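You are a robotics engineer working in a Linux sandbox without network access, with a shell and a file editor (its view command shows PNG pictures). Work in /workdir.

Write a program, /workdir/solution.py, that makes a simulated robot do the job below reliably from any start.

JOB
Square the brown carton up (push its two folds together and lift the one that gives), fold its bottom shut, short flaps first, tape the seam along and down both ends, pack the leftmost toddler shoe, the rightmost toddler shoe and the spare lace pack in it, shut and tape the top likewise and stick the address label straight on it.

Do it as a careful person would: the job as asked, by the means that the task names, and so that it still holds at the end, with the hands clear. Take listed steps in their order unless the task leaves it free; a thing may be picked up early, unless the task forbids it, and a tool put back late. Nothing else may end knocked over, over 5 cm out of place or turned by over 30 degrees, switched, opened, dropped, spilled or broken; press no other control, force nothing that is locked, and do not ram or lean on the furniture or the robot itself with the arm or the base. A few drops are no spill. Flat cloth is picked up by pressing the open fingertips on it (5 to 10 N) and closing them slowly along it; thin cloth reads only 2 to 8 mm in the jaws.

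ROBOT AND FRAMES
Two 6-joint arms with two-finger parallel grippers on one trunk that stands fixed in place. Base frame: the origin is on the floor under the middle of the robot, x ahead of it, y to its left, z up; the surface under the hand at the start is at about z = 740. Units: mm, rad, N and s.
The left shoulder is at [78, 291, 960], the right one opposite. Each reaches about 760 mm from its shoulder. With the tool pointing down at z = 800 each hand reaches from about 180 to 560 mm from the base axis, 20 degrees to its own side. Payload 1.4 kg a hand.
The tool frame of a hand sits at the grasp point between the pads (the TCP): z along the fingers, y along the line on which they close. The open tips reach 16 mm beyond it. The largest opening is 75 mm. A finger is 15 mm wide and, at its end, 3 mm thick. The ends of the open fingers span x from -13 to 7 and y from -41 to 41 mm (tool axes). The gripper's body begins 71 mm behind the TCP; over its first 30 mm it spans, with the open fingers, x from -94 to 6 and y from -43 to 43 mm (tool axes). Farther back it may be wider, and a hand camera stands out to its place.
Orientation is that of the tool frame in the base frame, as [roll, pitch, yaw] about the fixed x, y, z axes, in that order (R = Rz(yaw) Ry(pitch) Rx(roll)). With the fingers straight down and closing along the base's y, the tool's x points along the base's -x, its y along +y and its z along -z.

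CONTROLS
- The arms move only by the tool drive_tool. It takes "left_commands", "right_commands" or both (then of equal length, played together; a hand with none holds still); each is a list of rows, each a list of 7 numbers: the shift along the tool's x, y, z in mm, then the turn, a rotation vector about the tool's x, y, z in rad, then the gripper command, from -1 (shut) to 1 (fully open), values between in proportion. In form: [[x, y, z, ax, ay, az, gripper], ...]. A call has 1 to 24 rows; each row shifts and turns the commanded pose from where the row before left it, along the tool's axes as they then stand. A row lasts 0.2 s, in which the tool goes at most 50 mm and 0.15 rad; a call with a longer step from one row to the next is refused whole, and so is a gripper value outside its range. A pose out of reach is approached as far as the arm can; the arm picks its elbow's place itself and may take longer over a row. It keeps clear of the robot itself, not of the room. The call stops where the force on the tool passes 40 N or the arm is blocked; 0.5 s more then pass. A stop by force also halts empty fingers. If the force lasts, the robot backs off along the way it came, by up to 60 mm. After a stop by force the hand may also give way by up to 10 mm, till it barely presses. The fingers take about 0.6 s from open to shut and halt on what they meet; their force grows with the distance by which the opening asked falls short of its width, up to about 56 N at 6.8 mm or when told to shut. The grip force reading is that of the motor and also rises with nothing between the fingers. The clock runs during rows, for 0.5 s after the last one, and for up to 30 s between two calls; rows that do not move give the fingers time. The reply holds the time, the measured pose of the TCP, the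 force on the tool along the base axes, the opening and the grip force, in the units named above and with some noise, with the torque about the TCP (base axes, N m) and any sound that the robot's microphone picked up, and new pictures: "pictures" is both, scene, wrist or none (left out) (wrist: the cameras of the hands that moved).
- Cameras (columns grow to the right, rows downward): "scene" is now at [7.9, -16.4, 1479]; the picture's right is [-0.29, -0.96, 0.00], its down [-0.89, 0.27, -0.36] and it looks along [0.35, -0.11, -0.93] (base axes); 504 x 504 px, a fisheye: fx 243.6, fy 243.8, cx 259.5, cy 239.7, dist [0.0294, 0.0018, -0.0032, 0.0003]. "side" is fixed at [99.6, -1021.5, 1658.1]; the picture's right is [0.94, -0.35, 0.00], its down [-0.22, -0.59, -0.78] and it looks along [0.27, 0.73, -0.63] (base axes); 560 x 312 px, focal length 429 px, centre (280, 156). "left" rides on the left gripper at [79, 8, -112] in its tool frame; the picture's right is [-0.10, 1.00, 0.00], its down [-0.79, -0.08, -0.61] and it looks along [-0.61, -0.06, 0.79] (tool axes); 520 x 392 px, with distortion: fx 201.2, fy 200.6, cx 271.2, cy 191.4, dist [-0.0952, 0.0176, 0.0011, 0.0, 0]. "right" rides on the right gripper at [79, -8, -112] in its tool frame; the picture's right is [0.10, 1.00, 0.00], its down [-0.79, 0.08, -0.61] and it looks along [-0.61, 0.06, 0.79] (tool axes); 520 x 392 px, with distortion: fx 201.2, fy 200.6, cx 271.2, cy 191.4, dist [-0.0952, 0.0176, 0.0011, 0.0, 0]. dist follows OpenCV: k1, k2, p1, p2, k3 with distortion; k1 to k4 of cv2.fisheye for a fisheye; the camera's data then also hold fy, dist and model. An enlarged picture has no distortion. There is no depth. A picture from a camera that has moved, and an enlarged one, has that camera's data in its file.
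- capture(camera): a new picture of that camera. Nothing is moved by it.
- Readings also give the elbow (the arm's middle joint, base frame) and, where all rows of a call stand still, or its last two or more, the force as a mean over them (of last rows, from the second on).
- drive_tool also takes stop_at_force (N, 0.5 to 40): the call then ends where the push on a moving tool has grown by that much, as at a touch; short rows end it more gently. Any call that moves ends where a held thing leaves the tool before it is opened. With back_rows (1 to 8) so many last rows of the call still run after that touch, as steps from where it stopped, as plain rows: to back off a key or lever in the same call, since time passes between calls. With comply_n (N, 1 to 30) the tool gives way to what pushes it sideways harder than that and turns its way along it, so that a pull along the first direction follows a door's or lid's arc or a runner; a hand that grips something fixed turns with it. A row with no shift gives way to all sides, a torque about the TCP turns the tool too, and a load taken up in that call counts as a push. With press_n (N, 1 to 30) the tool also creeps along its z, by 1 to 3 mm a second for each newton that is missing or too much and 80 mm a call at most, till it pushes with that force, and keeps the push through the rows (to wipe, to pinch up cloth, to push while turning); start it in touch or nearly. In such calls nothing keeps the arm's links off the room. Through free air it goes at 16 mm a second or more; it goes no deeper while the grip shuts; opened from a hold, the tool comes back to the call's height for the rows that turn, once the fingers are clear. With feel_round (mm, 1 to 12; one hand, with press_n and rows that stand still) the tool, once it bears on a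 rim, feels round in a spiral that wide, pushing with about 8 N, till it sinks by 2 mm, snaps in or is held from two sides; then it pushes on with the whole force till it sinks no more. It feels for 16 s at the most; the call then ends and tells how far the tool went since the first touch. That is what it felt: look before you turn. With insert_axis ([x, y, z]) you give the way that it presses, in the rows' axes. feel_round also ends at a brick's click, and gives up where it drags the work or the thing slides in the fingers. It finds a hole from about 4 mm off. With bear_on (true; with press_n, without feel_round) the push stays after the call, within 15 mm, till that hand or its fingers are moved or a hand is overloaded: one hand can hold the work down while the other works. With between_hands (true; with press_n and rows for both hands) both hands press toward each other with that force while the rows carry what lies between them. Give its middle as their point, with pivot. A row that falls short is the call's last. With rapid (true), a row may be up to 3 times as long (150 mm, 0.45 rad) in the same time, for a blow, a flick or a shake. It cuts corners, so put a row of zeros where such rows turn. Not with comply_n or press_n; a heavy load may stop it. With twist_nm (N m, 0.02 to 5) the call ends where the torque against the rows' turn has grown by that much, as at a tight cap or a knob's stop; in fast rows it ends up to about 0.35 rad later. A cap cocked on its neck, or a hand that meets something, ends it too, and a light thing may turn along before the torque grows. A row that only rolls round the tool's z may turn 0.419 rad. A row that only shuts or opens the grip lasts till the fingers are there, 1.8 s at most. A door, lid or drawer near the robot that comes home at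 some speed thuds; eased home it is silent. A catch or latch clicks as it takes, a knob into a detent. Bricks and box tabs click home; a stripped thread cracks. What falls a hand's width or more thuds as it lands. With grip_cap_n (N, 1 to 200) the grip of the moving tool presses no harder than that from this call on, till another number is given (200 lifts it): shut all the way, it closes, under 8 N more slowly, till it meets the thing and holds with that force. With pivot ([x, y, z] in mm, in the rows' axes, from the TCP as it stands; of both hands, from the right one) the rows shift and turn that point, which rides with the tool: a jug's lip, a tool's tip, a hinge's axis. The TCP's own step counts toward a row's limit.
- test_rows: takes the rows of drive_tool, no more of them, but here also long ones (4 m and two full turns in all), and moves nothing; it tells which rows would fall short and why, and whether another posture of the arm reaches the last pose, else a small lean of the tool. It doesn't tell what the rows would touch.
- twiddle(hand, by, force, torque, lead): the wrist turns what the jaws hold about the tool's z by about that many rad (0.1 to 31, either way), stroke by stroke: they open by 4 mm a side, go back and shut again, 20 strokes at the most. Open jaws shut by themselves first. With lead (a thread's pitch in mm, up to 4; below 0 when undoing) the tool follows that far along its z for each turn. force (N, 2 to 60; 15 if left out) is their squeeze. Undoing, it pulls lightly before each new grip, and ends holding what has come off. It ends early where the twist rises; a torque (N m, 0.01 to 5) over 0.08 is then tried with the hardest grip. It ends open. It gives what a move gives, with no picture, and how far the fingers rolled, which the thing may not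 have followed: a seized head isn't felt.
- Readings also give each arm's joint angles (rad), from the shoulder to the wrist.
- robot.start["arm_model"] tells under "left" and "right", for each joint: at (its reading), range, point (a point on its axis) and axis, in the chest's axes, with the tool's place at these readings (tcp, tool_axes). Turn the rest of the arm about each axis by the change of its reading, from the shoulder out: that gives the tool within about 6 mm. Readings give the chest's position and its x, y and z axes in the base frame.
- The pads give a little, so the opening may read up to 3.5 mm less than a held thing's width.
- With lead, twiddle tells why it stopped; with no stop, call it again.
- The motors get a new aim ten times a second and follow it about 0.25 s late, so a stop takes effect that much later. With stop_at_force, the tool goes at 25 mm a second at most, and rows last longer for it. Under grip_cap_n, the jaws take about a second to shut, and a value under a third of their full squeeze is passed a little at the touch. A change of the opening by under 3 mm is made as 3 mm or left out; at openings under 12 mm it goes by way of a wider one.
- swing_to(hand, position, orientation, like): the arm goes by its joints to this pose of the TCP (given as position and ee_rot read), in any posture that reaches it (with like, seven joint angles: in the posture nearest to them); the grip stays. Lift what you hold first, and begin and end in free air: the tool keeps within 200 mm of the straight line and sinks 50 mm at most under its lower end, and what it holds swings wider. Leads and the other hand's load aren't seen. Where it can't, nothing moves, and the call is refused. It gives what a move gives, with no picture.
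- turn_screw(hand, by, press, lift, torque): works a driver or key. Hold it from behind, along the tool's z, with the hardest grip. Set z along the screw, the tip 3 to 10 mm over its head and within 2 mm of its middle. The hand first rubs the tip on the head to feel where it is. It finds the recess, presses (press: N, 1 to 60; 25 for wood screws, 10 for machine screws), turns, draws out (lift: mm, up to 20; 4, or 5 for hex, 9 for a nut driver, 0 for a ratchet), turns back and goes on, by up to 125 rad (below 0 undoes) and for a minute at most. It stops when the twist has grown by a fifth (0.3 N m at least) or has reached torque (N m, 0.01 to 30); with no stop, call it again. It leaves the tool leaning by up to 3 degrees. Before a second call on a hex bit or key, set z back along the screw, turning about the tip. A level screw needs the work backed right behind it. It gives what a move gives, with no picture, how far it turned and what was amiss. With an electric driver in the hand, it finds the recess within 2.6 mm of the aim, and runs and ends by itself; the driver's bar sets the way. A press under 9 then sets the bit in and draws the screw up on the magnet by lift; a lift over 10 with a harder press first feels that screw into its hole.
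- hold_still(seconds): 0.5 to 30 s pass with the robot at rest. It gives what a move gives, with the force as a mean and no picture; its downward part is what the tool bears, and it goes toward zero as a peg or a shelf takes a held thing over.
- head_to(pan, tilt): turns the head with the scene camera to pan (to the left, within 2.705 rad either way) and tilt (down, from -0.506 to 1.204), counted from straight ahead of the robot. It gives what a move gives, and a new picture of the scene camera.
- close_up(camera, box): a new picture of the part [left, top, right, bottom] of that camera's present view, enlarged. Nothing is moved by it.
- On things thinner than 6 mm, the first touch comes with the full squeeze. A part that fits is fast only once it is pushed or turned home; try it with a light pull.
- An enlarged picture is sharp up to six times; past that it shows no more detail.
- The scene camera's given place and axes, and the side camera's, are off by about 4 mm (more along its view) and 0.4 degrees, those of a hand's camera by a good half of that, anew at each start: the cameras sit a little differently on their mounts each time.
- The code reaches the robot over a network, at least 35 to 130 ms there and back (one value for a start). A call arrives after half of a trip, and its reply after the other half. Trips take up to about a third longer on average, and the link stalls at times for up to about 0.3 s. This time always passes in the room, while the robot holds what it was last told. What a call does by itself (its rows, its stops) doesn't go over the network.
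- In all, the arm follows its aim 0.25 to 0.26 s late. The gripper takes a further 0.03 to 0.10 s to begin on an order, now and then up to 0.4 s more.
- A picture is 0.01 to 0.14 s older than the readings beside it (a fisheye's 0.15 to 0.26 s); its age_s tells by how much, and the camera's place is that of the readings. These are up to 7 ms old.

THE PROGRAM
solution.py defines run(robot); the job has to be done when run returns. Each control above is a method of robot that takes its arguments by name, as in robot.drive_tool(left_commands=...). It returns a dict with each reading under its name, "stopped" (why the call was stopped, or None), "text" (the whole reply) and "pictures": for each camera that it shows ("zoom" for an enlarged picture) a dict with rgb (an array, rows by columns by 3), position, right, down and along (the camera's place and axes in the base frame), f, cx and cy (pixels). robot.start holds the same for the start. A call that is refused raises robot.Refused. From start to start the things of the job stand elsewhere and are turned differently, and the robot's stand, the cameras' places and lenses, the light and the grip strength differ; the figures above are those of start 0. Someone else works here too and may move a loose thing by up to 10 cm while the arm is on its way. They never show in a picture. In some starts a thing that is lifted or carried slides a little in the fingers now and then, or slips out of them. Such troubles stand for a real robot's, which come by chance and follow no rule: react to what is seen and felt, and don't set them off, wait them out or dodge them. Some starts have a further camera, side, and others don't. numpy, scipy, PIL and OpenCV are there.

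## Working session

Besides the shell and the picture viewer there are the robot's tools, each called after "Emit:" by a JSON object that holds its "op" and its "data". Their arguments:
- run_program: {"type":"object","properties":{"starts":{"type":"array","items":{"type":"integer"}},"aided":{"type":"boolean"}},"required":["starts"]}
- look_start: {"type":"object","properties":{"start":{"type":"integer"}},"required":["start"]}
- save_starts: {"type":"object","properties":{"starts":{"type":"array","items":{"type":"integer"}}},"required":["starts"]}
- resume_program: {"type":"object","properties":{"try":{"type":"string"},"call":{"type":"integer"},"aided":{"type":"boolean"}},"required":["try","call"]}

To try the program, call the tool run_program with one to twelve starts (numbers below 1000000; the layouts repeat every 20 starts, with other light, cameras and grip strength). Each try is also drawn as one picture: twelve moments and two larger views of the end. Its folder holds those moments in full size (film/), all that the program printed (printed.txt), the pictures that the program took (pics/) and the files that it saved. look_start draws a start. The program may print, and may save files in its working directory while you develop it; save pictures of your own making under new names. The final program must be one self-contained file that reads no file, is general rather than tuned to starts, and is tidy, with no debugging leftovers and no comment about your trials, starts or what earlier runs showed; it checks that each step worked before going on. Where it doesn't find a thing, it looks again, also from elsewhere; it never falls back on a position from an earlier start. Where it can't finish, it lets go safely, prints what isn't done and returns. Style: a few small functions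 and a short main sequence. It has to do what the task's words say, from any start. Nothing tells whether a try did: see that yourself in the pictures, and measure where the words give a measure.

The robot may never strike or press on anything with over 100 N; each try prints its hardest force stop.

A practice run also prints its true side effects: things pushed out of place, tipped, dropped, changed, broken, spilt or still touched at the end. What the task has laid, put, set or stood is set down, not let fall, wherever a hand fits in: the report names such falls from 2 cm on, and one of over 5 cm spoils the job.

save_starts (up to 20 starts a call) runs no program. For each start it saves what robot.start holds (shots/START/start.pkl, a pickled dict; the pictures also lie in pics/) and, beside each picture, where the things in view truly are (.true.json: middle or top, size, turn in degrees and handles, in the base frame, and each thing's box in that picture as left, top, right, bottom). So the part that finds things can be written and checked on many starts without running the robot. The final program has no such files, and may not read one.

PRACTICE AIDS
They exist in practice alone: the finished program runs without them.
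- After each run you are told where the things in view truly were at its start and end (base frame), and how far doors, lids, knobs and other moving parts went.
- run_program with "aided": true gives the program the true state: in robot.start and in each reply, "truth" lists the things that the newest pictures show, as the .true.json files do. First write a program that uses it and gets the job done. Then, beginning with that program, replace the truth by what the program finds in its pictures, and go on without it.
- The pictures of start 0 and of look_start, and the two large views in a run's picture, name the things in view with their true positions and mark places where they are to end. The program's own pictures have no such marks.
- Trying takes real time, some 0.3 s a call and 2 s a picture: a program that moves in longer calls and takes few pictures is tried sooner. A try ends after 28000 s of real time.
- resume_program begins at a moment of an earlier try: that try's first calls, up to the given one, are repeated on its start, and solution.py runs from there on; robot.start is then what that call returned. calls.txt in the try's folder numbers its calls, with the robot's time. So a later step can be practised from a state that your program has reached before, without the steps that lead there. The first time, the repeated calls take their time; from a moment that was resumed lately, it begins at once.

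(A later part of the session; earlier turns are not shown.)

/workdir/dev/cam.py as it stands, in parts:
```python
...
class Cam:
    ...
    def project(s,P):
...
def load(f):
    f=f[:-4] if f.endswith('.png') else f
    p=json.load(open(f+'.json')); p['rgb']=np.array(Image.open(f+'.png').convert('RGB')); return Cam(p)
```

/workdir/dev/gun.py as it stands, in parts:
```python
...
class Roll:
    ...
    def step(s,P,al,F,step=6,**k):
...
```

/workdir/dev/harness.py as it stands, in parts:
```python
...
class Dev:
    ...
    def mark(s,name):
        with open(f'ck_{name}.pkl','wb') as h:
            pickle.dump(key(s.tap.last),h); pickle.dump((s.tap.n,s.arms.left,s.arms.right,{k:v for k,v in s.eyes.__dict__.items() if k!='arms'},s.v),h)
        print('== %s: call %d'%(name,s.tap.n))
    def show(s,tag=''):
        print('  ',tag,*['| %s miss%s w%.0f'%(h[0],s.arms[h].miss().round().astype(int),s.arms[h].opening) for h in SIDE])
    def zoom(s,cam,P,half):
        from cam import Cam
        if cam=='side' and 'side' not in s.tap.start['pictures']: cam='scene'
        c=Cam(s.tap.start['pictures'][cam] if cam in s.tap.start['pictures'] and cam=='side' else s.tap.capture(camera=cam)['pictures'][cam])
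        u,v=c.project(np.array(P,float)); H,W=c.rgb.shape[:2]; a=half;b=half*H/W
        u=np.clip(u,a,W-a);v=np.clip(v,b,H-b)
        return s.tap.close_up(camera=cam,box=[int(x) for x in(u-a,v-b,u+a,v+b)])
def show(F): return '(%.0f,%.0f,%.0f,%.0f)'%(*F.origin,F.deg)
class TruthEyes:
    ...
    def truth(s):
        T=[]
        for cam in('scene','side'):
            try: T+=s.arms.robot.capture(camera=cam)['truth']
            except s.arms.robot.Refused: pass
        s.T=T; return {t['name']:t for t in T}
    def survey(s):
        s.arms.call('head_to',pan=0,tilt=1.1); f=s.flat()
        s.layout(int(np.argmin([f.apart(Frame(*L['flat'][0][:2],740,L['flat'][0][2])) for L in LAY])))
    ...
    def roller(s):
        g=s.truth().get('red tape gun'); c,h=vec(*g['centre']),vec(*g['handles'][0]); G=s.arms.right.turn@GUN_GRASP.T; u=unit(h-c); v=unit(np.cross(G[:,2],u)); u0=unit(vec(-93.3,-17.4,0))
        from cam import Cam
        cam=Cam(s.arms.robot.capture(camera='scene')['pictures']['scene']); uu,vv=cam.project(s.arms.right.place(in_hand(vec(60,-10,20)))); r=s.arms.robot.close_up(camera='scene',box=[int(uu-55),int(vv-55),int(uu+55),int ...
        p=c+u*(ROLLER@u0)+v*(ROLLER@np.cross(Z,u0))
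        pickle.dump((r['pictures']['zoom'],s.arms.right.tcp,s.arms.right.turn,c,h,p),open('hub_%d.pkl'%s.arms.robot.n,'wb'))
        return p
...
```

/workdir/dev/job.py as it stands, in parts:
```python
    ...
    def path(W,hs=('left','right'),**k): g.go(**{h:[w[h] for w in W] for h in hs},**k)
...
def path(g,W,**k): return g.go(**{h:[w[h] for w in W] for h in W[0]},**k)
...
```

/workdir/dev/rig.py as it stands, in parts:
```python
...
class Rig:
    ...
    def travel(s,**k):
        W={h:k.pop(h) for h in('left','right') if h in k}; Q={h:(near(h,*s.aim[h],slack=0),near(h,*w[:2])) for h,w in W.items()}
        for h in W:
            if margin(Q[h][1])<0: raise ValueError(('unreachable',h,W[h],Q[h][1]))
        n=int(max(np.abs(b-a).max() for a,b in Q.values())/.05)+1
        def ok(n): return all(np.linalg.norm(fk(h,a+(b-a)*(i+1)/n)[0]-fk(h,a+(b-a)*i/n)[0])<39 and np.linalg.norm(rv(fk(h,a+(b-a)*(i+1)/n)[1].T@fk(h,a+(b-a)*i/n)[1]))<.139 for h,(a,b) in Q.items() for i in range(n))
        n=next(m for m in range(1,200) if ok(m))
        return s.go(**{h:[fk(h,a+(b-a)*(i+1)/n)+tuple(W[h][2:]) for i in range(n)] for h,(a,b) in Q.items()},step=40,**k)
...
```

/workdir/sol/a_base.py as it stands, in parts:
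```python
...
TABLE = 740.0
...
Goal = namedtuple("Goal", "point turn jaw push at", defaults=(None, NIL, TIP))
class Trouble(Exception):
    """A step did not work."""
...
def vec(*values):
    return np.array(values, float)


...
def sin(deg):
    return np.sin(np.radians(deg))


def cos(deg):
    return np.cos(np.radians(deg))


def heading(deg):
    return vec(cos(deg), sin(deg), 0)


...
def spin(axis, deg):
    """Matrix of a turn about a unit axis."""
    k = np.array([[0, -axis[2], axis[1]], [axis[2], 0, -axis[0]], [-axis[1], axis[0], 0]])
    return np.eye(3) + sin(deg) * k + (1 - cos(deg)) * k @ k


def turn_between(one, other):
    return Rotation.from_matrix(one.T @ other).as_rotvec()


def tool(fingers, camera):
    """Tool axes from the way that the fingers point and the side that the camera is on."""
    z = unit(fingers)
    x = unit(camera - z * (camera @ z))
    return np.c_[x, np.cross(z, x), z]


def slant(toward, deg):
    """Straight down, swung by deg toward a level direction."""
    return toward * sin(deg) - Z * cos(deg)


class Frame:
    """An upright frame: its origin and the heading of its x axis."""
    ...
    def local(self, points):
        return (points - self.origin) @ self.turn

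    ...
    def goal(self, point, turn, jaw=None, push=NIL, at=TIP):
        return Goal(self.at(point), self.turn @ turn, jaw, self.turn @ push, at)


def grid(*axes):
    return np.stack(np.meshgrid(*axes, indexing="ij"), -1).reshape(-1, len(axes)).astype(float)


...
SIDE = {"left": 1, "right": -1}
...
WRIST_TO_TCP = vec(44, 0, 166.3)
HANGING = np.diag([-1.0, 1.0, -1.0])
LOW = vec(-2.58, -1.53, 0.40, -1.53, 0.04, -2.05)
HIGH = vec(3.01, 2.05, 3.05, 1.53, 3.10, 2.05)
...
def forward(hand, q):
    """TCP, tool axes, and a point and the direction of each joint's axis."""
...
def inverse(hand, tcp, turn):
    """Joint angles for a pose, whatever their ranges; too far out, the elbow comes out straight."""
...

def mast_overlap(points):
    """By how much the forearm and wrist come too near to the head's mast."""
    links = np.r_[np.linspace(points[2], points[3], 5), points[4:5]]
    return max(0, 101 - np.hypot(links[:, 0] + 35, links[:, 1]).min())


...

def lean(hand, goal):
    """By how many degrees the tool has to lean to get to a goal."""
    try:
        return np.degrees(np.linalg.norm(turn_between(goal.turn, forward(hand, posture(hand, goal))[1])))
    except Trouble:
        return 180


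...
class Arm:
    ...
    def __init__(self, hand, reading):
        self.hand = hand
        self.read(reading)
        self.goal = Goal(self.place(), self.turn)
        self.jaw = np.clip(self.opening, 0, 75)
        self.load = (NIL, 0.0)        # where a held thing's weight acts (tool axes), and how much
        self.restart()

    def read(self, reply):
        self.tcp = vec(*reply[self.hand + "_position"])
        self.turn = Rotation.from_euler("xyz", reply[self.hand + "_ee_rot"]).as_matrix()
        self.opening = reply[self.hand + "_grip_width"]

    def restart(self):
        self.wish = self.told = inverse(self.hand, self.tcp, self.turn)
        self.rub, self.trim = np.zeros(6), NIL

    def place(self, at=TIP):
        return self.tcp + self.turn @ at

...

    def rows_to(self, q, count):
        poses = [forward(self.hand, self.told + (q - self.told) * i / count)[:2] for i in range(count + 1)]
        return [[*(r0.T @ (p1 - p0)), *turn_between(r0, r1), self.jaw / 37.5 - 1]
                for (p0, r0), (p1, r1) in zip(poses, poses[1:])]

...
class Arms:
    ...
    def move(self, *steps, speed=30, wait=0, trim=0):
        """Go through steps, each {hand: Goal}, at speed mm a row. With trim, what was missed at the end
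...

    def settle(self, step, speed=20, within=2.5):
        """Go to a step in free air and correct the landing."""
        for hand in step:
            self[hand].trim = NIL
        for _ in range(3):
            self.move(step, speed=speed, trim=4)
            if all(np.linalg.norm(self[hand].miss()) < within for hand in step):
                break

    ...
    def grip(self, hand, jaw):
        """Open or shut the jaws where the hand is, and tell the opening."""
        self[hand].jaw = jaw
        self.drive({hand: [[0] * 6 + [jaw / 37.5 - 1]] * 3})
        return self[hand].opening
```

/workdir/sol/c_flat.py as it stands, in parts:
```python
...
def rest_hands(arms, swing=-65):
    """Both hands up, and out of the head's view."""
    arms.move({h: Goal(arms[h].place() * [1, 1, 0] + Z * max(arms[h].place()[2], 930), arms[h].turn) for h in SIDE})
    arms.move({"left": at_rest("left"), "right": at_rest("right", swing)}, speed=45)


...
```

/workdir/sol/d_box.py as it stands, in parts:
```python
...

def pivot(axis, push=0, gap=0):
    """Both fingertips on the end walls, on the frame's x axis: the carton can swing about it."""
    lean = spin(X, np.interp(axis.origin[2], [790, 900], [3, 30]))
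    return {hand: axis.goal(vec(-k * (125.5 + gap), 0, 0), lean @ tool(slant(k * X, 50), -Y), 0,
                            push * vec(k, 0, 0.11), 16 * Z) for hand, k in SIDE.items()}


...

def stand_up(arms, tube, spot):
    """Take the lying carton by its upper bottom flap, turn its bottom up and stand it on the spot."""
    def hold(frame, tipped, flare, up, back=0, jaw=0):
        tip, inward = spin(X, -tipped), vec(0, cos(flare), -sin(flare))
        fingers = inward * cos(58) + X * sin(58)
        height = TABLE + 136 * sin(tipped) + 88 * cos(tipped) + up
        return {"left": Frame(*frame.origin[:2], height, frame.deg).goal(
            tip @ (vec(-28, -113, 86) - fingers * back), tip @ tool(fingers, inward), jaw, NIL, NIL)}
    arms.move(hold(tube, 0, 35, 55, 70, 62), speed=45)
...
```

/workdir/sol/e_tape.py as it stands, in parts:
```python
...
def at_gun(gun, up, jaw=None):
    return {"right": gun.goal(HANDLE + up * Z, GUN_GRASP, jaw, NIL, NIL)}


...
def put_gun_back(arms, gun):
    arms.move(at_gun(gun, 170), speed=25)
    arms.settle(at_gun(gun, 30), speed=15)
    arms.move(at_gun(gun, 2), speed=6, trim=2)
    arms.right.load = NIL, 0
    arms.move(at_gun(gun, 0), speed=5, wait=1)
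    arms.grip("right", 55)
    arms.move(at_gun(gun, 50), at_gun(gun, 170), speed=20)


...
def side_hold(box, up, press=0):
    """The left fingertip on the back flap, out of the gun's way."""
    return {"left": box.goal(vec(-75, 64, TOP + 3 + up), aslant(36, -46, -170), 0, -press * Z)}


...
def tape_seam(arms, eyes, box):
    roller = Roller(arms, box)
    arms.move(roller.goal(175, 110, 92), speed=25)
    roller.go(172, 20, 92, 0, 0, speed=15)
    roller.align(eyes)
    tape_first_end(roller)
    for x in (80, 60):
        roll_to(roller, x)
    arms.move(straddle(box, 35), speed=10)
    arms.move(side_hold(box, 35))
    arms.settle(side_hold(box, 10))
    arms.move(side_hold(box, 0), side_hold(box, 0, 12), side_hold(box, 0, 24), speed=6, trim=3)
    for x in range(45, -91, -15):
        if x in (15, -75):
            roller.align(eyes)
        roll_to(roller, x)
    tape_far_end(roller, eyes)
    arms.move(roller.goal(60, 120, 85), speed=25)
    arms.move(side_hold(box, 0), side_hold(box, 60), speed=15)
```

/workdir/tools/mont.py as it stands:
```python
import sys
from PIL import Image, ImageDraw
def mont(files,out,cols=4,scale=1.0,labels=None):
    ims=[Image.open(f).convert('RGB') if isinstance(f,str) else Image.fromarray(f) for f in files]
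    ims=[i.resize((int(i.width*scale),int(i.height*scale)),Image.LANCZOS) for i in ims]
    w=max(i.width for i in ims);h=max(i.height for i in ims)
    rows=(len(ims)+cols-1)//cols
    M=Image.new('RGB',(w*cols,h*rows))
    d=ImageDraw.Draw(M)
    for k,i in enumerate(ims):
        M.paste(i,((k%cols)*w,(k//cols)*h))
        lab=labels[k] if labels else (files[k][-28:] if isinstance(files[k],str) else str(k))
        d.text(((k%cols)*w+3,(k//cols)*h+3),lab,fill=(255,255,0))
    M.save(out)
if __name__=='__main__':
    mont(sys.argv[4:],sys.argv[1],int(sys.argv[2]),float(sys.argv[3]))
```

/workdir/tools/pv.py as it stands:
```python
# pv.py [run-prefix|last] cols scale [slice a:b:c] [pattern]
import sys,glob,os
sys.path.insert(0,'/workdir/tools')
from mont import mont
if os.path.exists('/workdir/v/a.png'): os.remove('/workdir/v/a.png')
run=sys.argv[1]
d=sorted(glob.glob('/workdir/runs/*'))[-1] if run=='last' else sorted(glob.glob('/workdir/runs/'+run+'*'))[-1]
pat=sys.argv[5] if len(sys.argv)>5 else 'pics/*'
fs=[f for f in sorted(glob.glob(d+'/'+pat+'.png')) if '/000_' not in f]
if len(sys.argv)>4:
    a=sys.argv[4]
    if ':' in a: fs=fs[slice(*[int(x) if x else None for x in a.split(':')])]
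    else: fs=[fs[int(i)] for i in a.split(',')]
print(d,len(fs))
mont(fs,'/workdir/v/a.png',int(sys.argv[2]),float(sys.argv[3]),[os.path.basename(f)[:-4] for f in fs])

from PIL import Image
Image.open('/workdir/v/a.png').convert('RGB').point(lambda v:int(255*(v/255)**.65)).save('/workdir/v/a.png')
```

```bash
cd /workdir && python - <<'E'
s=open('sol/a_base.py').read()
a=s.index('def mast_overlap'); b=s.index('def lean(')
s=s[:a]+'''def overlaps(tcp, turn, points):
    """By how much an arm comes too near to the head's mast, and to the plate that it stands on."""
    links = np.r_[np.linspace(points[2], points[3], 5), points[4:5]]
    balls = np.r_[points[3:5], tcp + HAND_CORNERS @ turn.T]
    beyond = np.c_[balls[:, 0], abs(balls[:, 1]), balls[:, 2]] - PLATE_CORNER
    gaps = np.linalg.norm(beyond.clip(0), axis=1) + beyond.max(1).clip(None, 0) - [58, 55, 36, 20, 20, 20, 20]
    return vec(101 - np.hypot(links[:, 0] + 35, links[:, 1]).min(), -gaps.min()).clip(0)


def posture(hand, goal):
    """Joint angles for a goal; near a limit the tool leans about its point as little as needed."""
    q, low, high = inverse(hand, goal.point - goal.turn @ goal.at, goal.turn), LOW + 0.07, HIGH - 0.07
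    if (q > low).all() and (q < high).all() and not overlaps(*forward(hand, q)[:3]).any():
        return q

    def miss(q):
        tcp, turn, points, _ = forward(hand, q)
        return np.r_[tcp + turn @ goal.at - goal.point, 15 * turn_between(goal.turn, turn), overlaps(tcp, turn, points) / 3]
    fit = least_squares(miss, np.clip(q, low + 0.05, high - 0.05), bounds=(low, high), xtol=1e-5)
    if np.linalg.norm(fit.fun[:3]) > 8:
        raise Trouble(f"the {hand} hand can't reach {goal.point.round()}")
    return fit.x


'''+s[b:]
s=s.replace('''HANGING =''','''HAND_CORNERS = np.r_[[vec(79, 0, -114)], grid([-90, 2], [-39, 39], [-86])]     # the camera and the gripper's body
PLATE_CORNER = vec(160, 430, 860)
HANGING =''',1)
s=s.replace('''    def rows_to(self''','''    def line_to(self, goal, count):
        """Goals on the straight way to a goal, turned as the joints would have it."""
        start, end = posture(self.hand, self.goal), posture(self.hand, goal)
        tcp, turn = forward(self.hand, start)[:2]
        return [goal._replace(point=point, turn=forward(self.hand, q)[1]) for point, q in
                zip(np.linspace(tcp + turn @ goal.at, goal.point, count + 1), np.linspace(start, end, count + 1))][1:-1] + [goal]

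    def rows_to(self''',1)
s=s.replace('''    def settle(self''','''    def travel(self, step, speed=45):
        """Go a long way in free air."""
        lines = {hand: self[hand].line_to(goal, 7) for hand, goal in step.items()}
        self.move(*[dict(zip(lines, goals)) for goals in zip(*lines.values())], speed=speed)

    def settle(self''',1)
s=s.replace('''        self.goal = Goal(self.place(), self.turn)
        self.jaw''','''        self.jaw''').replace('''    def restart(self):
''','''    def restart(self):
        self.goal = Goal(self.place(), self.turn)
''')
open('sol/a_base.py','w').write(s)
import re
for f in('c_flat','d_box','e_tape'):
    s=open(f'sol/{f}.py').read()
    s=re.sub(r'arms\.move\((.*), speed=45\)',r'arms.travel(\1)',s)
    if f=='e_tape':
        s=s.replace('arms.move(at_gun(gun, 170), speed=25)','arms.travel(at_gun(gun, 230), 25)').replace('arms.move(roller.goal(175, 110, 92), speed=25)','arms.travel(roller.goal(175, 110, 92), 25)')
        s=s.replace('''    arms.move(roller.goal(60, 120, 85), speed=25)
    arms.move(side_hold(box, 0), side_hold(box, 60), speed=15)''','''    arms.travel(roller.goal(100, 110, 88), 25)
    arms.move(side_hold(box, 0), side_hold(box, 60), speed=15)''')
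    if f=='d_box':
        a=s.index('def pivot('); b=s.index('def stand_up')
        s=s[:a]+'''def turn_over(arms, box):
    """Lift the carton between two fingertips so that it swings round, and roll it on over its edge onto its bottom."""
    turns = {"left": spin(Y, -45) @ tool(slant(-Y, 48), -X), "right": tool(slant(Y, 50), -X)}

    def axle(x, height, push=7, gap=0):
        return {hand: box.goal(vec(x, k * (90 + gap), TABLE + height - box.origin[2]), turns[hand], 0,
                               push * vec(0, -k, 0.07), 16 * Z) for hand, k in SIDE.items()}
    arms.travel(axle(40, 240, 0, 35))
    arms.settle(axle(40, 100, 0, 22))
    arms.move(axle(40, 100, 0), axle(40, 100), speed=6, wait=2)
    arms.move(axle(40, 160), axle(40, 220), speed=10, wait=3)
    spy("hanging")
    arms.move(*[axle(45 - 190 * sin(deg), 188 * cos(deg)) for deg in (0, 12, 24, 36, 46)], axle(-105, 90), speed=8, wait=1)
    spy("down")
    arms.move(axle(-105, 90, 0), axle(-105, 90, 0, 25), speed=8)
    arms.move(axle(-105, 250, 0, 40))


'''+s[b:]
    open(f'sol/{f}.py','w').write(s)
E
grep -n "mast_overlap" -r sol dev/harness.py dev/mock.py tools | head -3
cat > /tmp/t.py <<'E'
import sys; sys.path.insert(0,'/workdir/dev')
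from harness import *
from cam import Cam
from PIL import Image
L=pickle.load(open('/workdir/looks/3.pkl','rb')); print(L.keys())
for t in L['park']['truth']:
    if any(w in t['name'] for w in('label','shoe','pack')): print({k:v for k,v in t.items() if k!='box'})
E
python /tmp/t.py
```

```text
dict_keys(['start', 'park', 'zl', 'zr', 'zg', 'right'])
{'name': 'toddler shoe', 'centre': [570.0, 231.0, 771.0], 'size': [54.0, 143.0, 63.0], 'yaw': -128.0, 'tilt': 0, 'foot_top_z': [740.0, 803.0]}
{'name': 'toddler shoe', 'centre': [501.0, 129.0, 771.0], 'size': [54.0, 143.0, 63.0], 'yaw': -113.0, 'tilt': 0, 'foot_top_z': [740.0, 803.0]}
{'name': 'spare lace pack', 'centre': [434.0, 261.0, 754.0], 'size': [75.0, 45.0, 28.0], 'yaw': -31.0, 'tilt': 0, 'foot_top_z': [740.0, 768.0]}
{'name': 'address label', 'centre': [673.0, 30.0, 815.0], 'size': [76.0, 114.0, 0.0], 'yaw': -102.0, 'tilt': 0, 'foot_top_z': [814.0, 816.0]}
```

```bash
cd /workdir && cat > solution.py <<'E'
import sys; sys.path.insert(0,'/workdir/dev')
from harness import *
def run(robot):
    d=Dev(robot); arms,eyes=d.arms,d.eyes; eyes.survey()
    lab=Frame(673,30,815,-12); turn=tool(slant(heading(15),75),-Y)
    def at(back,up=0,jaw=40): return {'right':lab.goal(vec(-57+19,0,up)-back*heading(15),turn,jaw,NIL,vec(-3,0,16))}
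    print(lean('right',at(0)['right']))
    rest_hands(arms,0); d.zoom('scene',lab.origin,30); d.zoom('side',lab.origin,35)
    arms.travel(at(70,90)); arms.settle(at(45)); d.show()
    d.zoom('side',lab.origin,45); d.tap.capture(camera='right'); d.mark('before')
E
```

```text
(no output)
```

Emit:
{"op": "run_program", "data": {"starts": [3], "aided": true}}

```text
start 3: the program ran to its end; ended at 12 s after 13 calls; force stops 0; side effects: none; picture: runs/076_start3/film.png
truly, at the start (base frame, mm): brown carton middle [405.0, -44.0, 742.0], turned -102.0 degrees; toddler shoe middle [570.0, 231.0, 771.0], turned -128.0 degrees; brown carton inside top [362.0, -34.0, 828.0], turned -102.0 degrees; toddler shoe middle [501.0, 129.0, 771.0], turned -113.0 degrees; spare lace pack middle [434.0, 261.0, 754.0], turned -31.0 degrees; address label middle [673.0, 30.0, 815.0], turned -102.0 degrees; brown carton front bottom flap middle [313.0, -24.0, 742.0], turned to 0.0 degrees (shut 90.0, open 0.0); brown carton left bottom flap middle [325.0, 10.0, 749.0], turned to 0.0 degrees (shut 90.0, open 0.0); brown carton back bottom flap middle [278.0, -190.0, 752.0], turned to 0.0 degrees (shut 90.0, open 0.0); brown carton right bottom flap middle [274.0, -225.0, 745.0], turned to -0.0 degrees (shut 90.0, open 0.0); brown carton left wall middle [413.0, -9.0, 749.0], turned to 2.0 degrees (shut 90.0, open 0.0); brown carton back wall middle [370.0, -210.0, 752.0], turned to 178.0 degrees (shut 90.0, open 0.0); brown carton right wall middle [362.0, -244.0, 745.0], turned to 2.0 degrees (shut 90.0, open 0.0); brown carton left top flap middle [500.0, -28.0, 749.0], turned to 0.0 degrees (shut 90.0, open 0.0); brown carton front top flap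 middle [497.0, -63.0, 742.0], turned to 0.0 degrees (shut 90.0, open 0.0); brown carton back top flap middle [461.0, -229.0, 752.0], turned to 0.0 degrees (shut 90.0, open 0.0)
truly, at the end (base frame, mm): brown carton middle [405.0, -44.0, 742.0], turned -102.0 degrees; toddler shoe middle [570.0, 231.0, 771.0], turned -128.0 degrees; brown carton inside top [362.0, -34.0, 828.0], turned -102.0 degrees; toddler shoe middle [501.0, 129.0, 771.0], turned -113.0 degrees; spare lace pack middle [434.0, 261.0, 754.0], turned -31.0 degrees; address label middle [673.0, 30.0, 815.0], turned -102.0 degrees; brown carton left top flap middle [500.0, -28.0, 749.0], turned to 0.0 degrees (shut 90.0, open 0.0); label feeder middle [699.0, 25.0, 777.0], turned -102.0 degrees; brown carton front top flap middle [497.0, -63.0, 742.0], turned to 0.0 degrees (shut 90.0, open 0.0); brown carton left wall middle [413.0, -9.0, 749.0], turned to 2.0 degrees (shut 90.0, open 0.0); brown carton left bottom flap middle [325.0, 10.0, 749.0], turned to 0.0 degrees (shut 90.0, open 0.0); brown carton front bottom flap middle [313.0, -24.0, 742.0], turned to 0.0 degrees (shut 90.0, open 0.0); brown carton back top flap middle [461.0, -229.0, 752.0], turned to 0.0 degrees (shut 90.0, open 0.0); brown carton back wall middle [370.0, -210.0, 752.0], turned to 178.0 degrees (shut 90.0, open 0.0); brown carton right wall middle [362.0, -244.0, 745.0], turned to 2.0 degrees (shut 90.0, open 0.0); brown carton back bottom flap middle [278.0, -190.0, 752.0], turned to 0.0 degrees (shut 90.0, open 0.0)
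truly, parts that move: brown carton front bottom flap turns from 90 (shut) to 0 (open) degrees: 0 at the start, 0 to 0 on the way, 0 at the end; brown carton left bottom flap turns from 90 (shut) to 0 (open) degrees: 0 at the start, 0 to 0 on the way, 0 at the end; brown carton back bottom flap turns from 90 (shut) to 0 (open) degrees: 0 at the start, 0 to 0 on the way, 0 at the end; brown carton right bottom flap turns from 90 (shut) to 0 (open) degrees: -0 at the start, -0 to -0 on the way, -0 at the end; brown carton left wall turns from 90 (shut) to 0 (open) degrees: 2 at the start, 2 to 2 on the way, 2 at the end; brown carton back wall turns from 90 (shut) to 0 (open) degrees: 178 at the start, 178 to 178 on the way, 178 at the end; brown carton right wall turns from 90 (shut) to 0 (open) degrees: 2 at the start, 2 to 2 on the way, 2 at the end; brown carton left top flap turns from 90 (shut) to 0 (open) degrees: 0 at the start, 0 to 0 on the way, 0 at the end
   flat (387,-126,740,-102)
1.9742473585452776e-14
    | l miss[0 1 0] w75 | r miss[-1  0  0] w40
== before: call 13
```

```bash
cd /workdir && python tools/pv.py last 2 1 0:4 'pics/*[mt]'
```

```text
/workdir/runs/076_start3 4
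```

View /workdir/v/a.png

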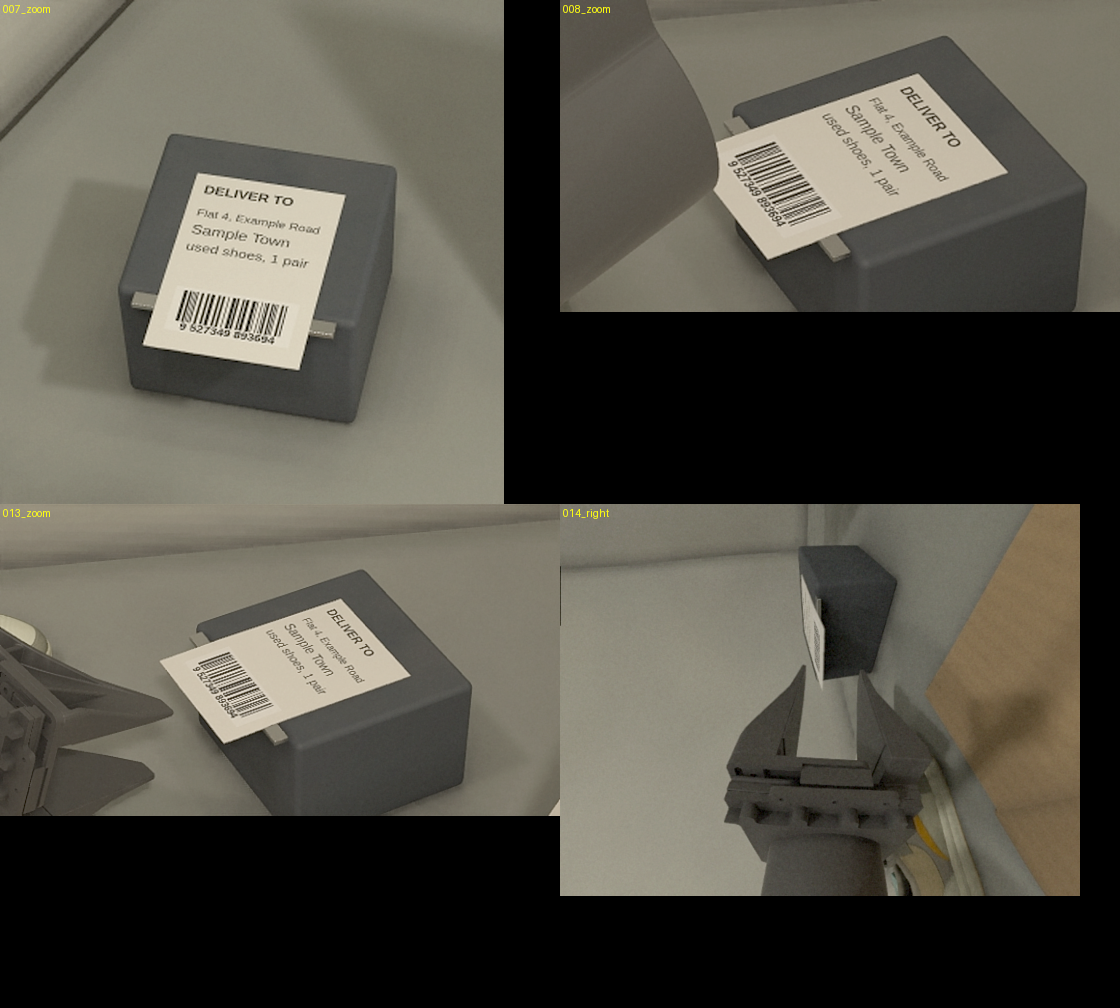

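```bash
cd /workdir && cat > solution.py <<'E'
import sys; sys.path.insert(0,'/workdir/dev')
from harness import *
def run(robot):
    d=Dev(robot); arms,eyes=d.arms,d.eyes
    lab=Frame(673,30,815,-12); turn=tool(slant(heading(15),75),-Y); A=vec(-3,0,16)
    def at(back,up=0,jaw=None,push=0): return {'right':lab.goal(vec(-57+19-back,0,up),turn,jaw,push*X,A)}
    def st(tag,pic=True):
        T=eyes.truth(); print(tag,lab.local(arms.right.place(A)),arms.right.opening,d.tap.last['right_ft_force'],*[(lab.local(vec(*t['centre'])),t['yaw'],t['tilt'],t['foot_top_z']) for n,t in T.items() if 'label' in n])
        if pic: d.zoom('side',arms.right.place(A)+40*X,45)
    arms.move(at(5),at(-5,push=1.5),speed=5,wait=1); st('touch')
    b=-38-lab.local(arms.right.place(A))[0]+5
    arms.settle(at(b),speed=5); arms.grip('right',0); st('shut',False); d.mark('shut')
    arms.move(at(b+15,5),speed=4); st('pull',False)
    arms.move(at(b+40,12),speed=5); st('pull')
    arms.move(at(b+110,30),speed=8); st('off'); d.mark('off')
    arms.move(at(b+150,30,40),speed=8,wait=3); st('open')
E
```

```text
(no output)
```

Emit:
{"op": "resume_program", "data": {"try": "076_start3", "call": 13, "aided": true}}

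```text
start 3: the program ran to its end; ended at 29 s after 27 calls; force stops 0; side effects: parcel label is still touched; picture: runs/077_start3/film.png
truly, at the start (base frame, mm): brown carton middle [405.0, -44.0, 742.0], turned -102.0 degrees; toddler shoe middle [570.0, 231.0, 771.0], turned -128.0 degrees; brown carton inside top [362.0, -34.0, 828.0], turned -102.0 degrees; toddler shoe middle [501.0, 129.0, 771.0], turned -113.0 degrees; spare lace pack middle [434.0, 261.0, 754.0], turned -31.0 degrees; address label middle [673.0, 30.0, 815.0], turned -102.0 degrees; brown carton front bottom flap middle [313.0, -24.0, 742.0], turned to 0.0 degrees (shut 90.0, open 0.0); brown carton left bottom flap middle [325.0, 10.0, 749.0], turned to 0.0 degrees (shut 90.0, open 0.0); brown carton back bottom flap middle [278.0, -190.0, 752.0], turned to 0.0 degrees (shut 90.0, open 0.0); brown carton right bottom flap middle [274.0, -225.0, 745.0], turned to -0.0 degrees (shut 90.0, open 0.0); brown carton left wall middle [413.0, -9.0, 749.0], turned to 2.0 degrees (shut 90.0, open 0.0); brown carton back wall middle [370.0, -210.0, 752.0], turned to 178.0 degrees (shut 90.0, open 0.0); brown carton right wall middle [362.0, -244.0, 745.0], turned to 2.0 degrees (shut 90.0, open 0.0); brown carton left top flap middle [500.0, -28.0, 749.0], turned to 0.0 degrees (shut 90.0, open 0.0); brown carton front top flap middle [497.0, -63.0, 742.0], turned to 0.0 degrees (shut 90.0, open 0.0); brown carton back top flap middle [461.0, -229.0, 752.0], turned to 0.0 degrees (shut 90.0, open 0.0)
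truly, at the end (base frame, mm): brown carton middle [405.0, -44.0, 742.0], turned -102.0 degrees; toddler shoe middle [570.0, 231.0, 771.0], turned -128.0 degrees; brown carton inside top [362.0, -34.0, 828.0], turned -102.0 degrees; toddler shoe middle [501.0, 129.0, 771.0], turned -113.0 degrees; spare lace pack middle [434.0, 261.0, 754.0], turned -31.0 degrees; address label middle [511.0, 62.0, 795.0], turned -94.0 degrees; brown carton left top flap middle [500.0, -28.0, 749.0], turned to 0.0 degrees (shut 90.0, open 0.0); brown carton left wall middle [413.0, -9.0, 749.0], turned to 2.0 degrees (shut 90.0, open 0.0); brown carton front top flap middle [497.0, -63.0, 742.0], turned to 0.0 degrees (shut 90.0, open 0.0); brown carton left bottom flap middle [325.0, 10.0, 749.0], turned to 0.0 degrees (shut 90.0, open 0.0); brown carton front bottom flap middle [313.0, -24.0, 742.0], turned to 0.0 degrees (shut 90.0, open 0.0); label feeder middle [699.0, 25.0, 777.0], turned -102.0 degrees; brown carton back wall middle [370.0, -210.0, 752.0], turned to 178.0 degrees (shut 90.0, open 0.0); brown carton back top flap middle [461.0, -229.0, 752.0], turned to 0.0 degrees (shut 90.0, open 0.0); brown carton back bottom flap middle [278.0, -190.0, 752.0], turned to 0.0 degrees (shut 90.0, open 0.0); brown carton right wall middle [362.0, -244.0, 745.0], turned to 2.0 degrees (shut 90.0, open 0.0)
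truly, parts that move: brown carton front bottom flap turns from 90 (shut) to 0 (open) degrees: 0 at the start, 0 to 0 on the way, 0 at the end; brown carton left bottom flap turns from 90 (shut) to 0 (open) degrees: 0 at the start, 0 to 0 on the way, 0 at the end; brown carton back bottom flap turns from 90 (shut) to 0 (open) degrees: 0 at the start, 0 to 0 on the way, 0 at the end; brown carton right bottom flap turns from 90 (shut) to 0 (open) degrees: -0 at the start, -0 to -0 on the way, -0 at the end; brown carton left wall turns from 90 (shut) to 0 (open) degrees: 2 at the start, 2 to 2 on the way, 2 at the end; brown carton back wall turns from 90 (shut) to 0 (open) degrees: 178 at the start, 178 to 178 on the way, 178 at the end; brown carton right wall turns from 90 (shut) to 0 (open) degrees: 2 at the start, 2 to 2 on the way, 2 at the end; brown carton left top flap turns from 90 (shut) to 0 (open) degrees: 0 at the start, 0 to 0 on the way, 0 at the end
resumed runs/076_start3/ck_before.pkl
touch [-28.2  -3.1   4.9] 40.1 [-5.3, -5.0, 2.5] (array([0., 0., 0.]), -102.0, 0, [814.0, 816.0]) (array([ 26.5,   0.5, -38. ]), -102.0, 0, [740.0, 815.0])
shut [-31.1  -0.8   6.2] 0.3 [-3.7, -2.9, 3.8] (array([1. , 0.2, 6. ]), -103.0, 2, [815.0, 827.0]) (array([ 26.5,   0.5, -38. ]), -102.0, 0, [740.0, 815.0])
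== shut: call 22
pull [-47.2  -0.6   6.5] 0.3 [2.6, 0.8, -0.5] (array([-15.5,   0.8,   7. ]), -102.0, 12, [813.0, 830.0]) (array([ 26.5,   0.5, -38. ]), -102.0, 0, [740.0, 815.0])
pull [-73.4  -1.3   6. ] 0.3 [7.7, 5.8, -5.1] (array([-41.8,  -0.7,   4. ]), -102.0, 3, [813.0, 826.0]) (array([ 26.5,   0.5, -38. ]), -102.0, 0, [740.0, 815.0])
off [-143.5   -0.8   25.2] 0.3 [3.4, 3.8, -2.7] (array([-116.7,    0.8,    3. ]), -102.0, 30, [791.0, 845.0]) (array([ 26.5,   0.5, -38. ]), -102.0, 0, [740.0, 815.0])
== off: call 35
open [-184.    -0.    24.8] 40.5 [3.0, 2.8, -2.3] (array([-165.1,   -2.4,  -20. ]), -94.0, 43, [751.0, 839.0]) (array([ 26.5,   0.5, -38. ]), -102.0, 0, [740.0, 815.0])
```

```bash
cd /workdir && python tools/pv.py last 2 1 0:4 'pics/*zoom'
```

```text
/workdir/runs/077_start3 4
```

View /workdir/v/a.png

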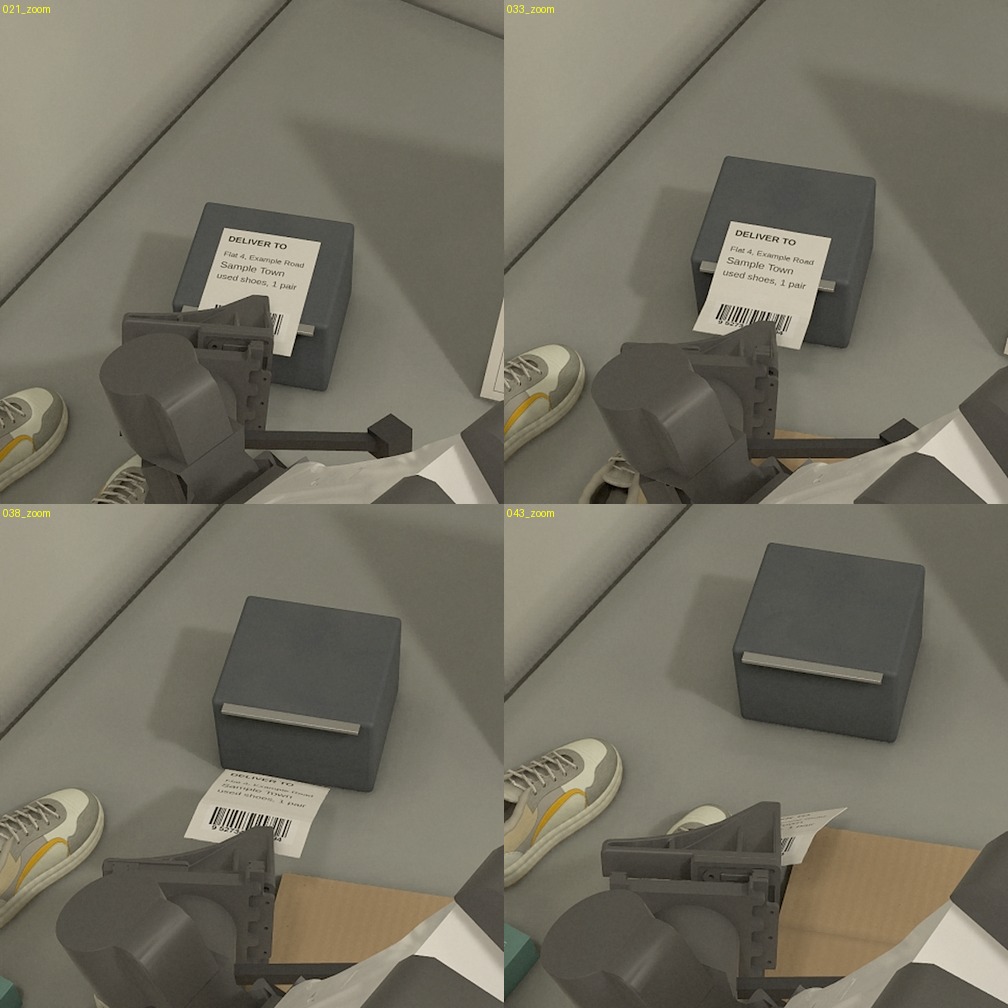

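```bash
cd /workdir
python - <<'E'
h=open('dev/harness.py').read()
a=h.index("        if cam=='side' and"); b=h.index("        u,v=c.project(np.array(P,float))")
h=h[:a]+"""        try: c=Cam(s.tap.capture(camera=cam)['pictures'][cam])
        except s.tap.Refused: cam='scene'; c=Cam(s.tap.capture(camera=cam)['pictures'][cam])
"""+h[b:]
open('dev/harness.py','w').write(h)
E
cat > solution.py <<'E'
import sys; sys.path.insert(0,'/workdir/dev')
from harness import *
def run(robot):
    d=Dev(robot); arms,eyes=d.arms,d.eyes
    lab=Frame(455,-150,754,15); A=vec(-3,0,16)
    def at(x,up,jaw=None,push=0): return {'right':lab.goal(vec(x,0,up),tool(slant(heading(15),52),-Y),jaw,push*X,A)}
    def lt(x,up,f=0): return {'left':lab.goal(vec(x,0,up+3),tool(slant(-Y,25),Y),40,-f*Z)}
    def st(tag,pic=False):
        T=eyes.truth(); print(tag,lab.local(arms.right.place(A)),arms.right.opening,*[(lab.local(vec(*t['centre'])).round().tolist(),t['yaw'],t['tilt'],t['foot_top_z']) for n,t in T.items() if 'address' in n])
        if pic: d.zoom('side',lab.origin+20*Z,40)
    arms.travel(at(-10,120),20); st('over',1)
    for x,up in((-10,90),(-10,70),(-20,50),(-28,30),(-35,12)):
        arms.move(at(x,up),speed=6); st(up,up in(50,12))
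    d.mark('laid')
    arms.move(at(-45,12),speed=6); st('pulled')
    arms.travel(lt(25,100)); arms.settle(lt(25,30)); arms.move(lt(25,0),lt(25,0,8),speed=6); st('pressed')
    arms.move(at(-45,18,14),speed=4,wait=2); st('open',1)
    arms.move(at(-60,18),speed=4); st('back'); arms.move(at(-100,25),speed=5); st('back',1)
    arms.move(lt(25,30),lt(25,100)); st('free',1)
E
```

```text
(no output)
```

Emit:
{"op": "resume_program", "data": {"try": "077_start3", "call": 35, "aided": true}}

```text
start 3: the program ran to its end; ended at 60 s after 51 calls; force stops 0; side effects: none; picture: runs/078_start3/film.png
truly, at the start (base frame, mm): brown carton middle [405.0, -44.0, 742.0], turned -102.0 degrees; toddler shoe middle [570.0, 231.0, 771.0], turned -128.0 degrees; brown carton inside top [362.0, -34.0, 828.0], turned -102.0 degrees; toddler shoe middle [501.0, 129.0, 771.0], turned -113.0 degrees; spare lace pack middle [434.0, 261.0, 754.0], turned -31.0 degrees; address label middle [673.0, 30.0, 815.0], turned -102.0 degrees; brown carton front bottom flap middle [313.0, -24.0, 742.0], turned to 0.0 degrees (shut 90.0, open 0.0); brown carton left bottom flap middle [325.0, 10.0, 749.0], turned to 0.0 degrees (shut 90.0, open 0.0); brown carton back bottom flap middle [278.0, -190.0, 752.0], turned to 0.0 degrees (shut 90.0, open 0.0); brown carton right bottom flap middle [274.0, -225.0, 745.0], turned to -0.0 degrees (shut 90.0, open 0.0); brown carton left wall middle [413.0, -9.0, 749.0], turned to 2.0 degrees (shut 90.0, open 0.0); brown carton back wall middle [370.0, -210.0, 752.0], turned to 178.0 degrees (shut 90.0, open 0.0); brown carton right wall middle [362.0, -244.0, 745.0], turned to 2.0 degrees (shut 90.0, open 0.0);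 brown carton left top flap middle [500.0, -28.0, 749.0], turned to 0.0 degrees (shut 90.0, open 0.0); brown carton front top flap middle [497.0, -63.0, 742.0], turned to 0.0 degrees (shut 90.0, open 0.0); brown carton back top flap middle [461.0, -229.0, 752.0], turned to 0.0 degrees (shut 90.0, open 0.0)
truly, at the end (base frame, mm): brown carton middle [395.0, -48.0, 742.0], turned -103.0 degrees; toddler shoe middle [570.0, 231.0, 771.0], turned -128.0 degrees; brown carton inside top [352.0, -39.0, 828.0], turned -103.0 degrees; toddler shoe middle [501.0, 129.0, 771.0], turned -113.0 degrees; spare lace pack middle [434.0, 261.0, 754.0], turned -31.0 degrees; address label middle [437.0, -156.0, 753.0], turned -79.0 degrees; brown carton back wall middle [358.0, -214.0, 752.0], turned to 178.0 degrees (shut 90.0, open 0.0); brown carton back bottom flap middle [267.0, -194.0, 752.0], turned to 0.0 degrees (shut 90.0, open 0.0); brown carton right bottom flap middle [263.0, -229.0, 745.0], turned to 0.0 degrees (shut 90.0, open 0.0); brown carton back top flap middle [450.0, -234.0, 751.0], turned to 0.4 degrees (shut 90.0, open 0.0); brown carton front top flap middle [487.0, -69.0, 742.0], turned to 0.0 degrees (shut 90.0, open 0.0); brown carton left top flap middle [491.0, -34.0, 749.0], turned to 0.0 degrees (shut 90.0, open 0.0); brown carton front bottom flap middle [304.0, -28.0, 742.0], turned to 0.1 degrees (shut 90.0, open 0.0); brown carton left wall middle [403.0, -14.0, 749.0], turned to 2.0 degrees (shut 90.0, open 0.0); brown carton left bottom flap middle [315.0, 6.0, 749.0], turned to 0.0 degrees (shut 90.0, open 0.0); red tape gun middle [242.0, -484.0, 769.0], turned 49.0 degrees
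truly, parts that move: brown carton front bottom flap turns from 90 (shut) to 0 (open) degrees: 0 at the start, 0 to 0.1 on the way, 0.1 at the end; brown carton left bottom flap turns from 90 (shut) to 0 (open) degrees: 0 at the start, 0 to 0 on the way, 0 at the end; brown carton back bottom flap turns from 90 (shut) to 0 (open) degrees: 0 at the start, 0 to 0 on the way, 0 at the end; brown carton right bottom flap turns from 90 (shut) to 0 (open) degrees: -0 at the start, -0 to -0 on the way, 0 at the end; brown carton left wall turns from 90 (shut) to 0 (open) degrees: 2 at the start, 2 to 2 on the way, 2 at the end; brown carton back wall turns from 90 (shut) to 0 (open) degrees: 178 at the start, 178 to 178 on the way, 178 at the end; brown carton right wall turns from 90 (shut) to 0 (open) degrees: 2 at the start, 2 to 2 on the way, 2 at the end; brown carton left top flap turns from 90 (shut) to 0 (open) degrees: 0 at the start, 0 to 0 on the way, 0 at the end
resumed runs/077_start3/ck_off.pkl
over [ -9.7  -0.  121.5] 0.3 ([7.0, 4.0, 93.0], -78.0, 51, [805.0, 890.0])
90 [-11.5   0.1  88.1] 0.3 ([6.0, 3.0, 60.0], -78.0, 51, [771.0, 857.0])
70 [-13.2  -1.   67. ] 0.3 ([6.0, 2.0, 41.0], -78.0, 48, [753.0, 836.0])
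50 [-22.3  -0.   47.9] 0.3 ([5.0, 1.0, 31.0], -78.0, 34, [753.0, 817.0])
30 [-30.2   1.1  28.5] 0.3 ([1.0, 2.0, 22.0], -78.0, 22, [753.0, 798.0])
12 [-36.1   1.   11.5] 0.3 ([-3.0, 1.0, 13.0], -78.0, 4, [753.0, 781.0])
== laid: call 59
pulled [-45.3  -0.4  12.5] 0.3 ([-12.0, -1.0, 13.0], -79.0, 5, [753.0, 782.0])
pressed [-47.   -1.   10.2] 0.3 ([-14.0, -1.0, 12.0], -79.0, 2, [753.0, 779.0])
open [-46.4  -0.6  17.7] 14.3 ([-15.0, -1.0, 12.0], -79.0, 2, [753.0, 779.0])
back [-61.9   0.4  16.2] 14.3 ([-17.0, -2.0, 7.0], -79.0, 2, [753.0, 769.0])
back [-101.6    0.8   24.7] 14.3 ([-18.0, -1.0, 0.0], -79.0, 2, [753.0, 755.0])
free [-101.7    0.8   24.6] 14.3 ([-19.0, -1.0, -1.0], -79.0, 0, [753.0, 754.0])
```

```bash
cd /workdir && python tools/pv.py last 3 0.8 0:6 'pics/*zoom'
```

```text
/workdir/runs/078_start3 6
```

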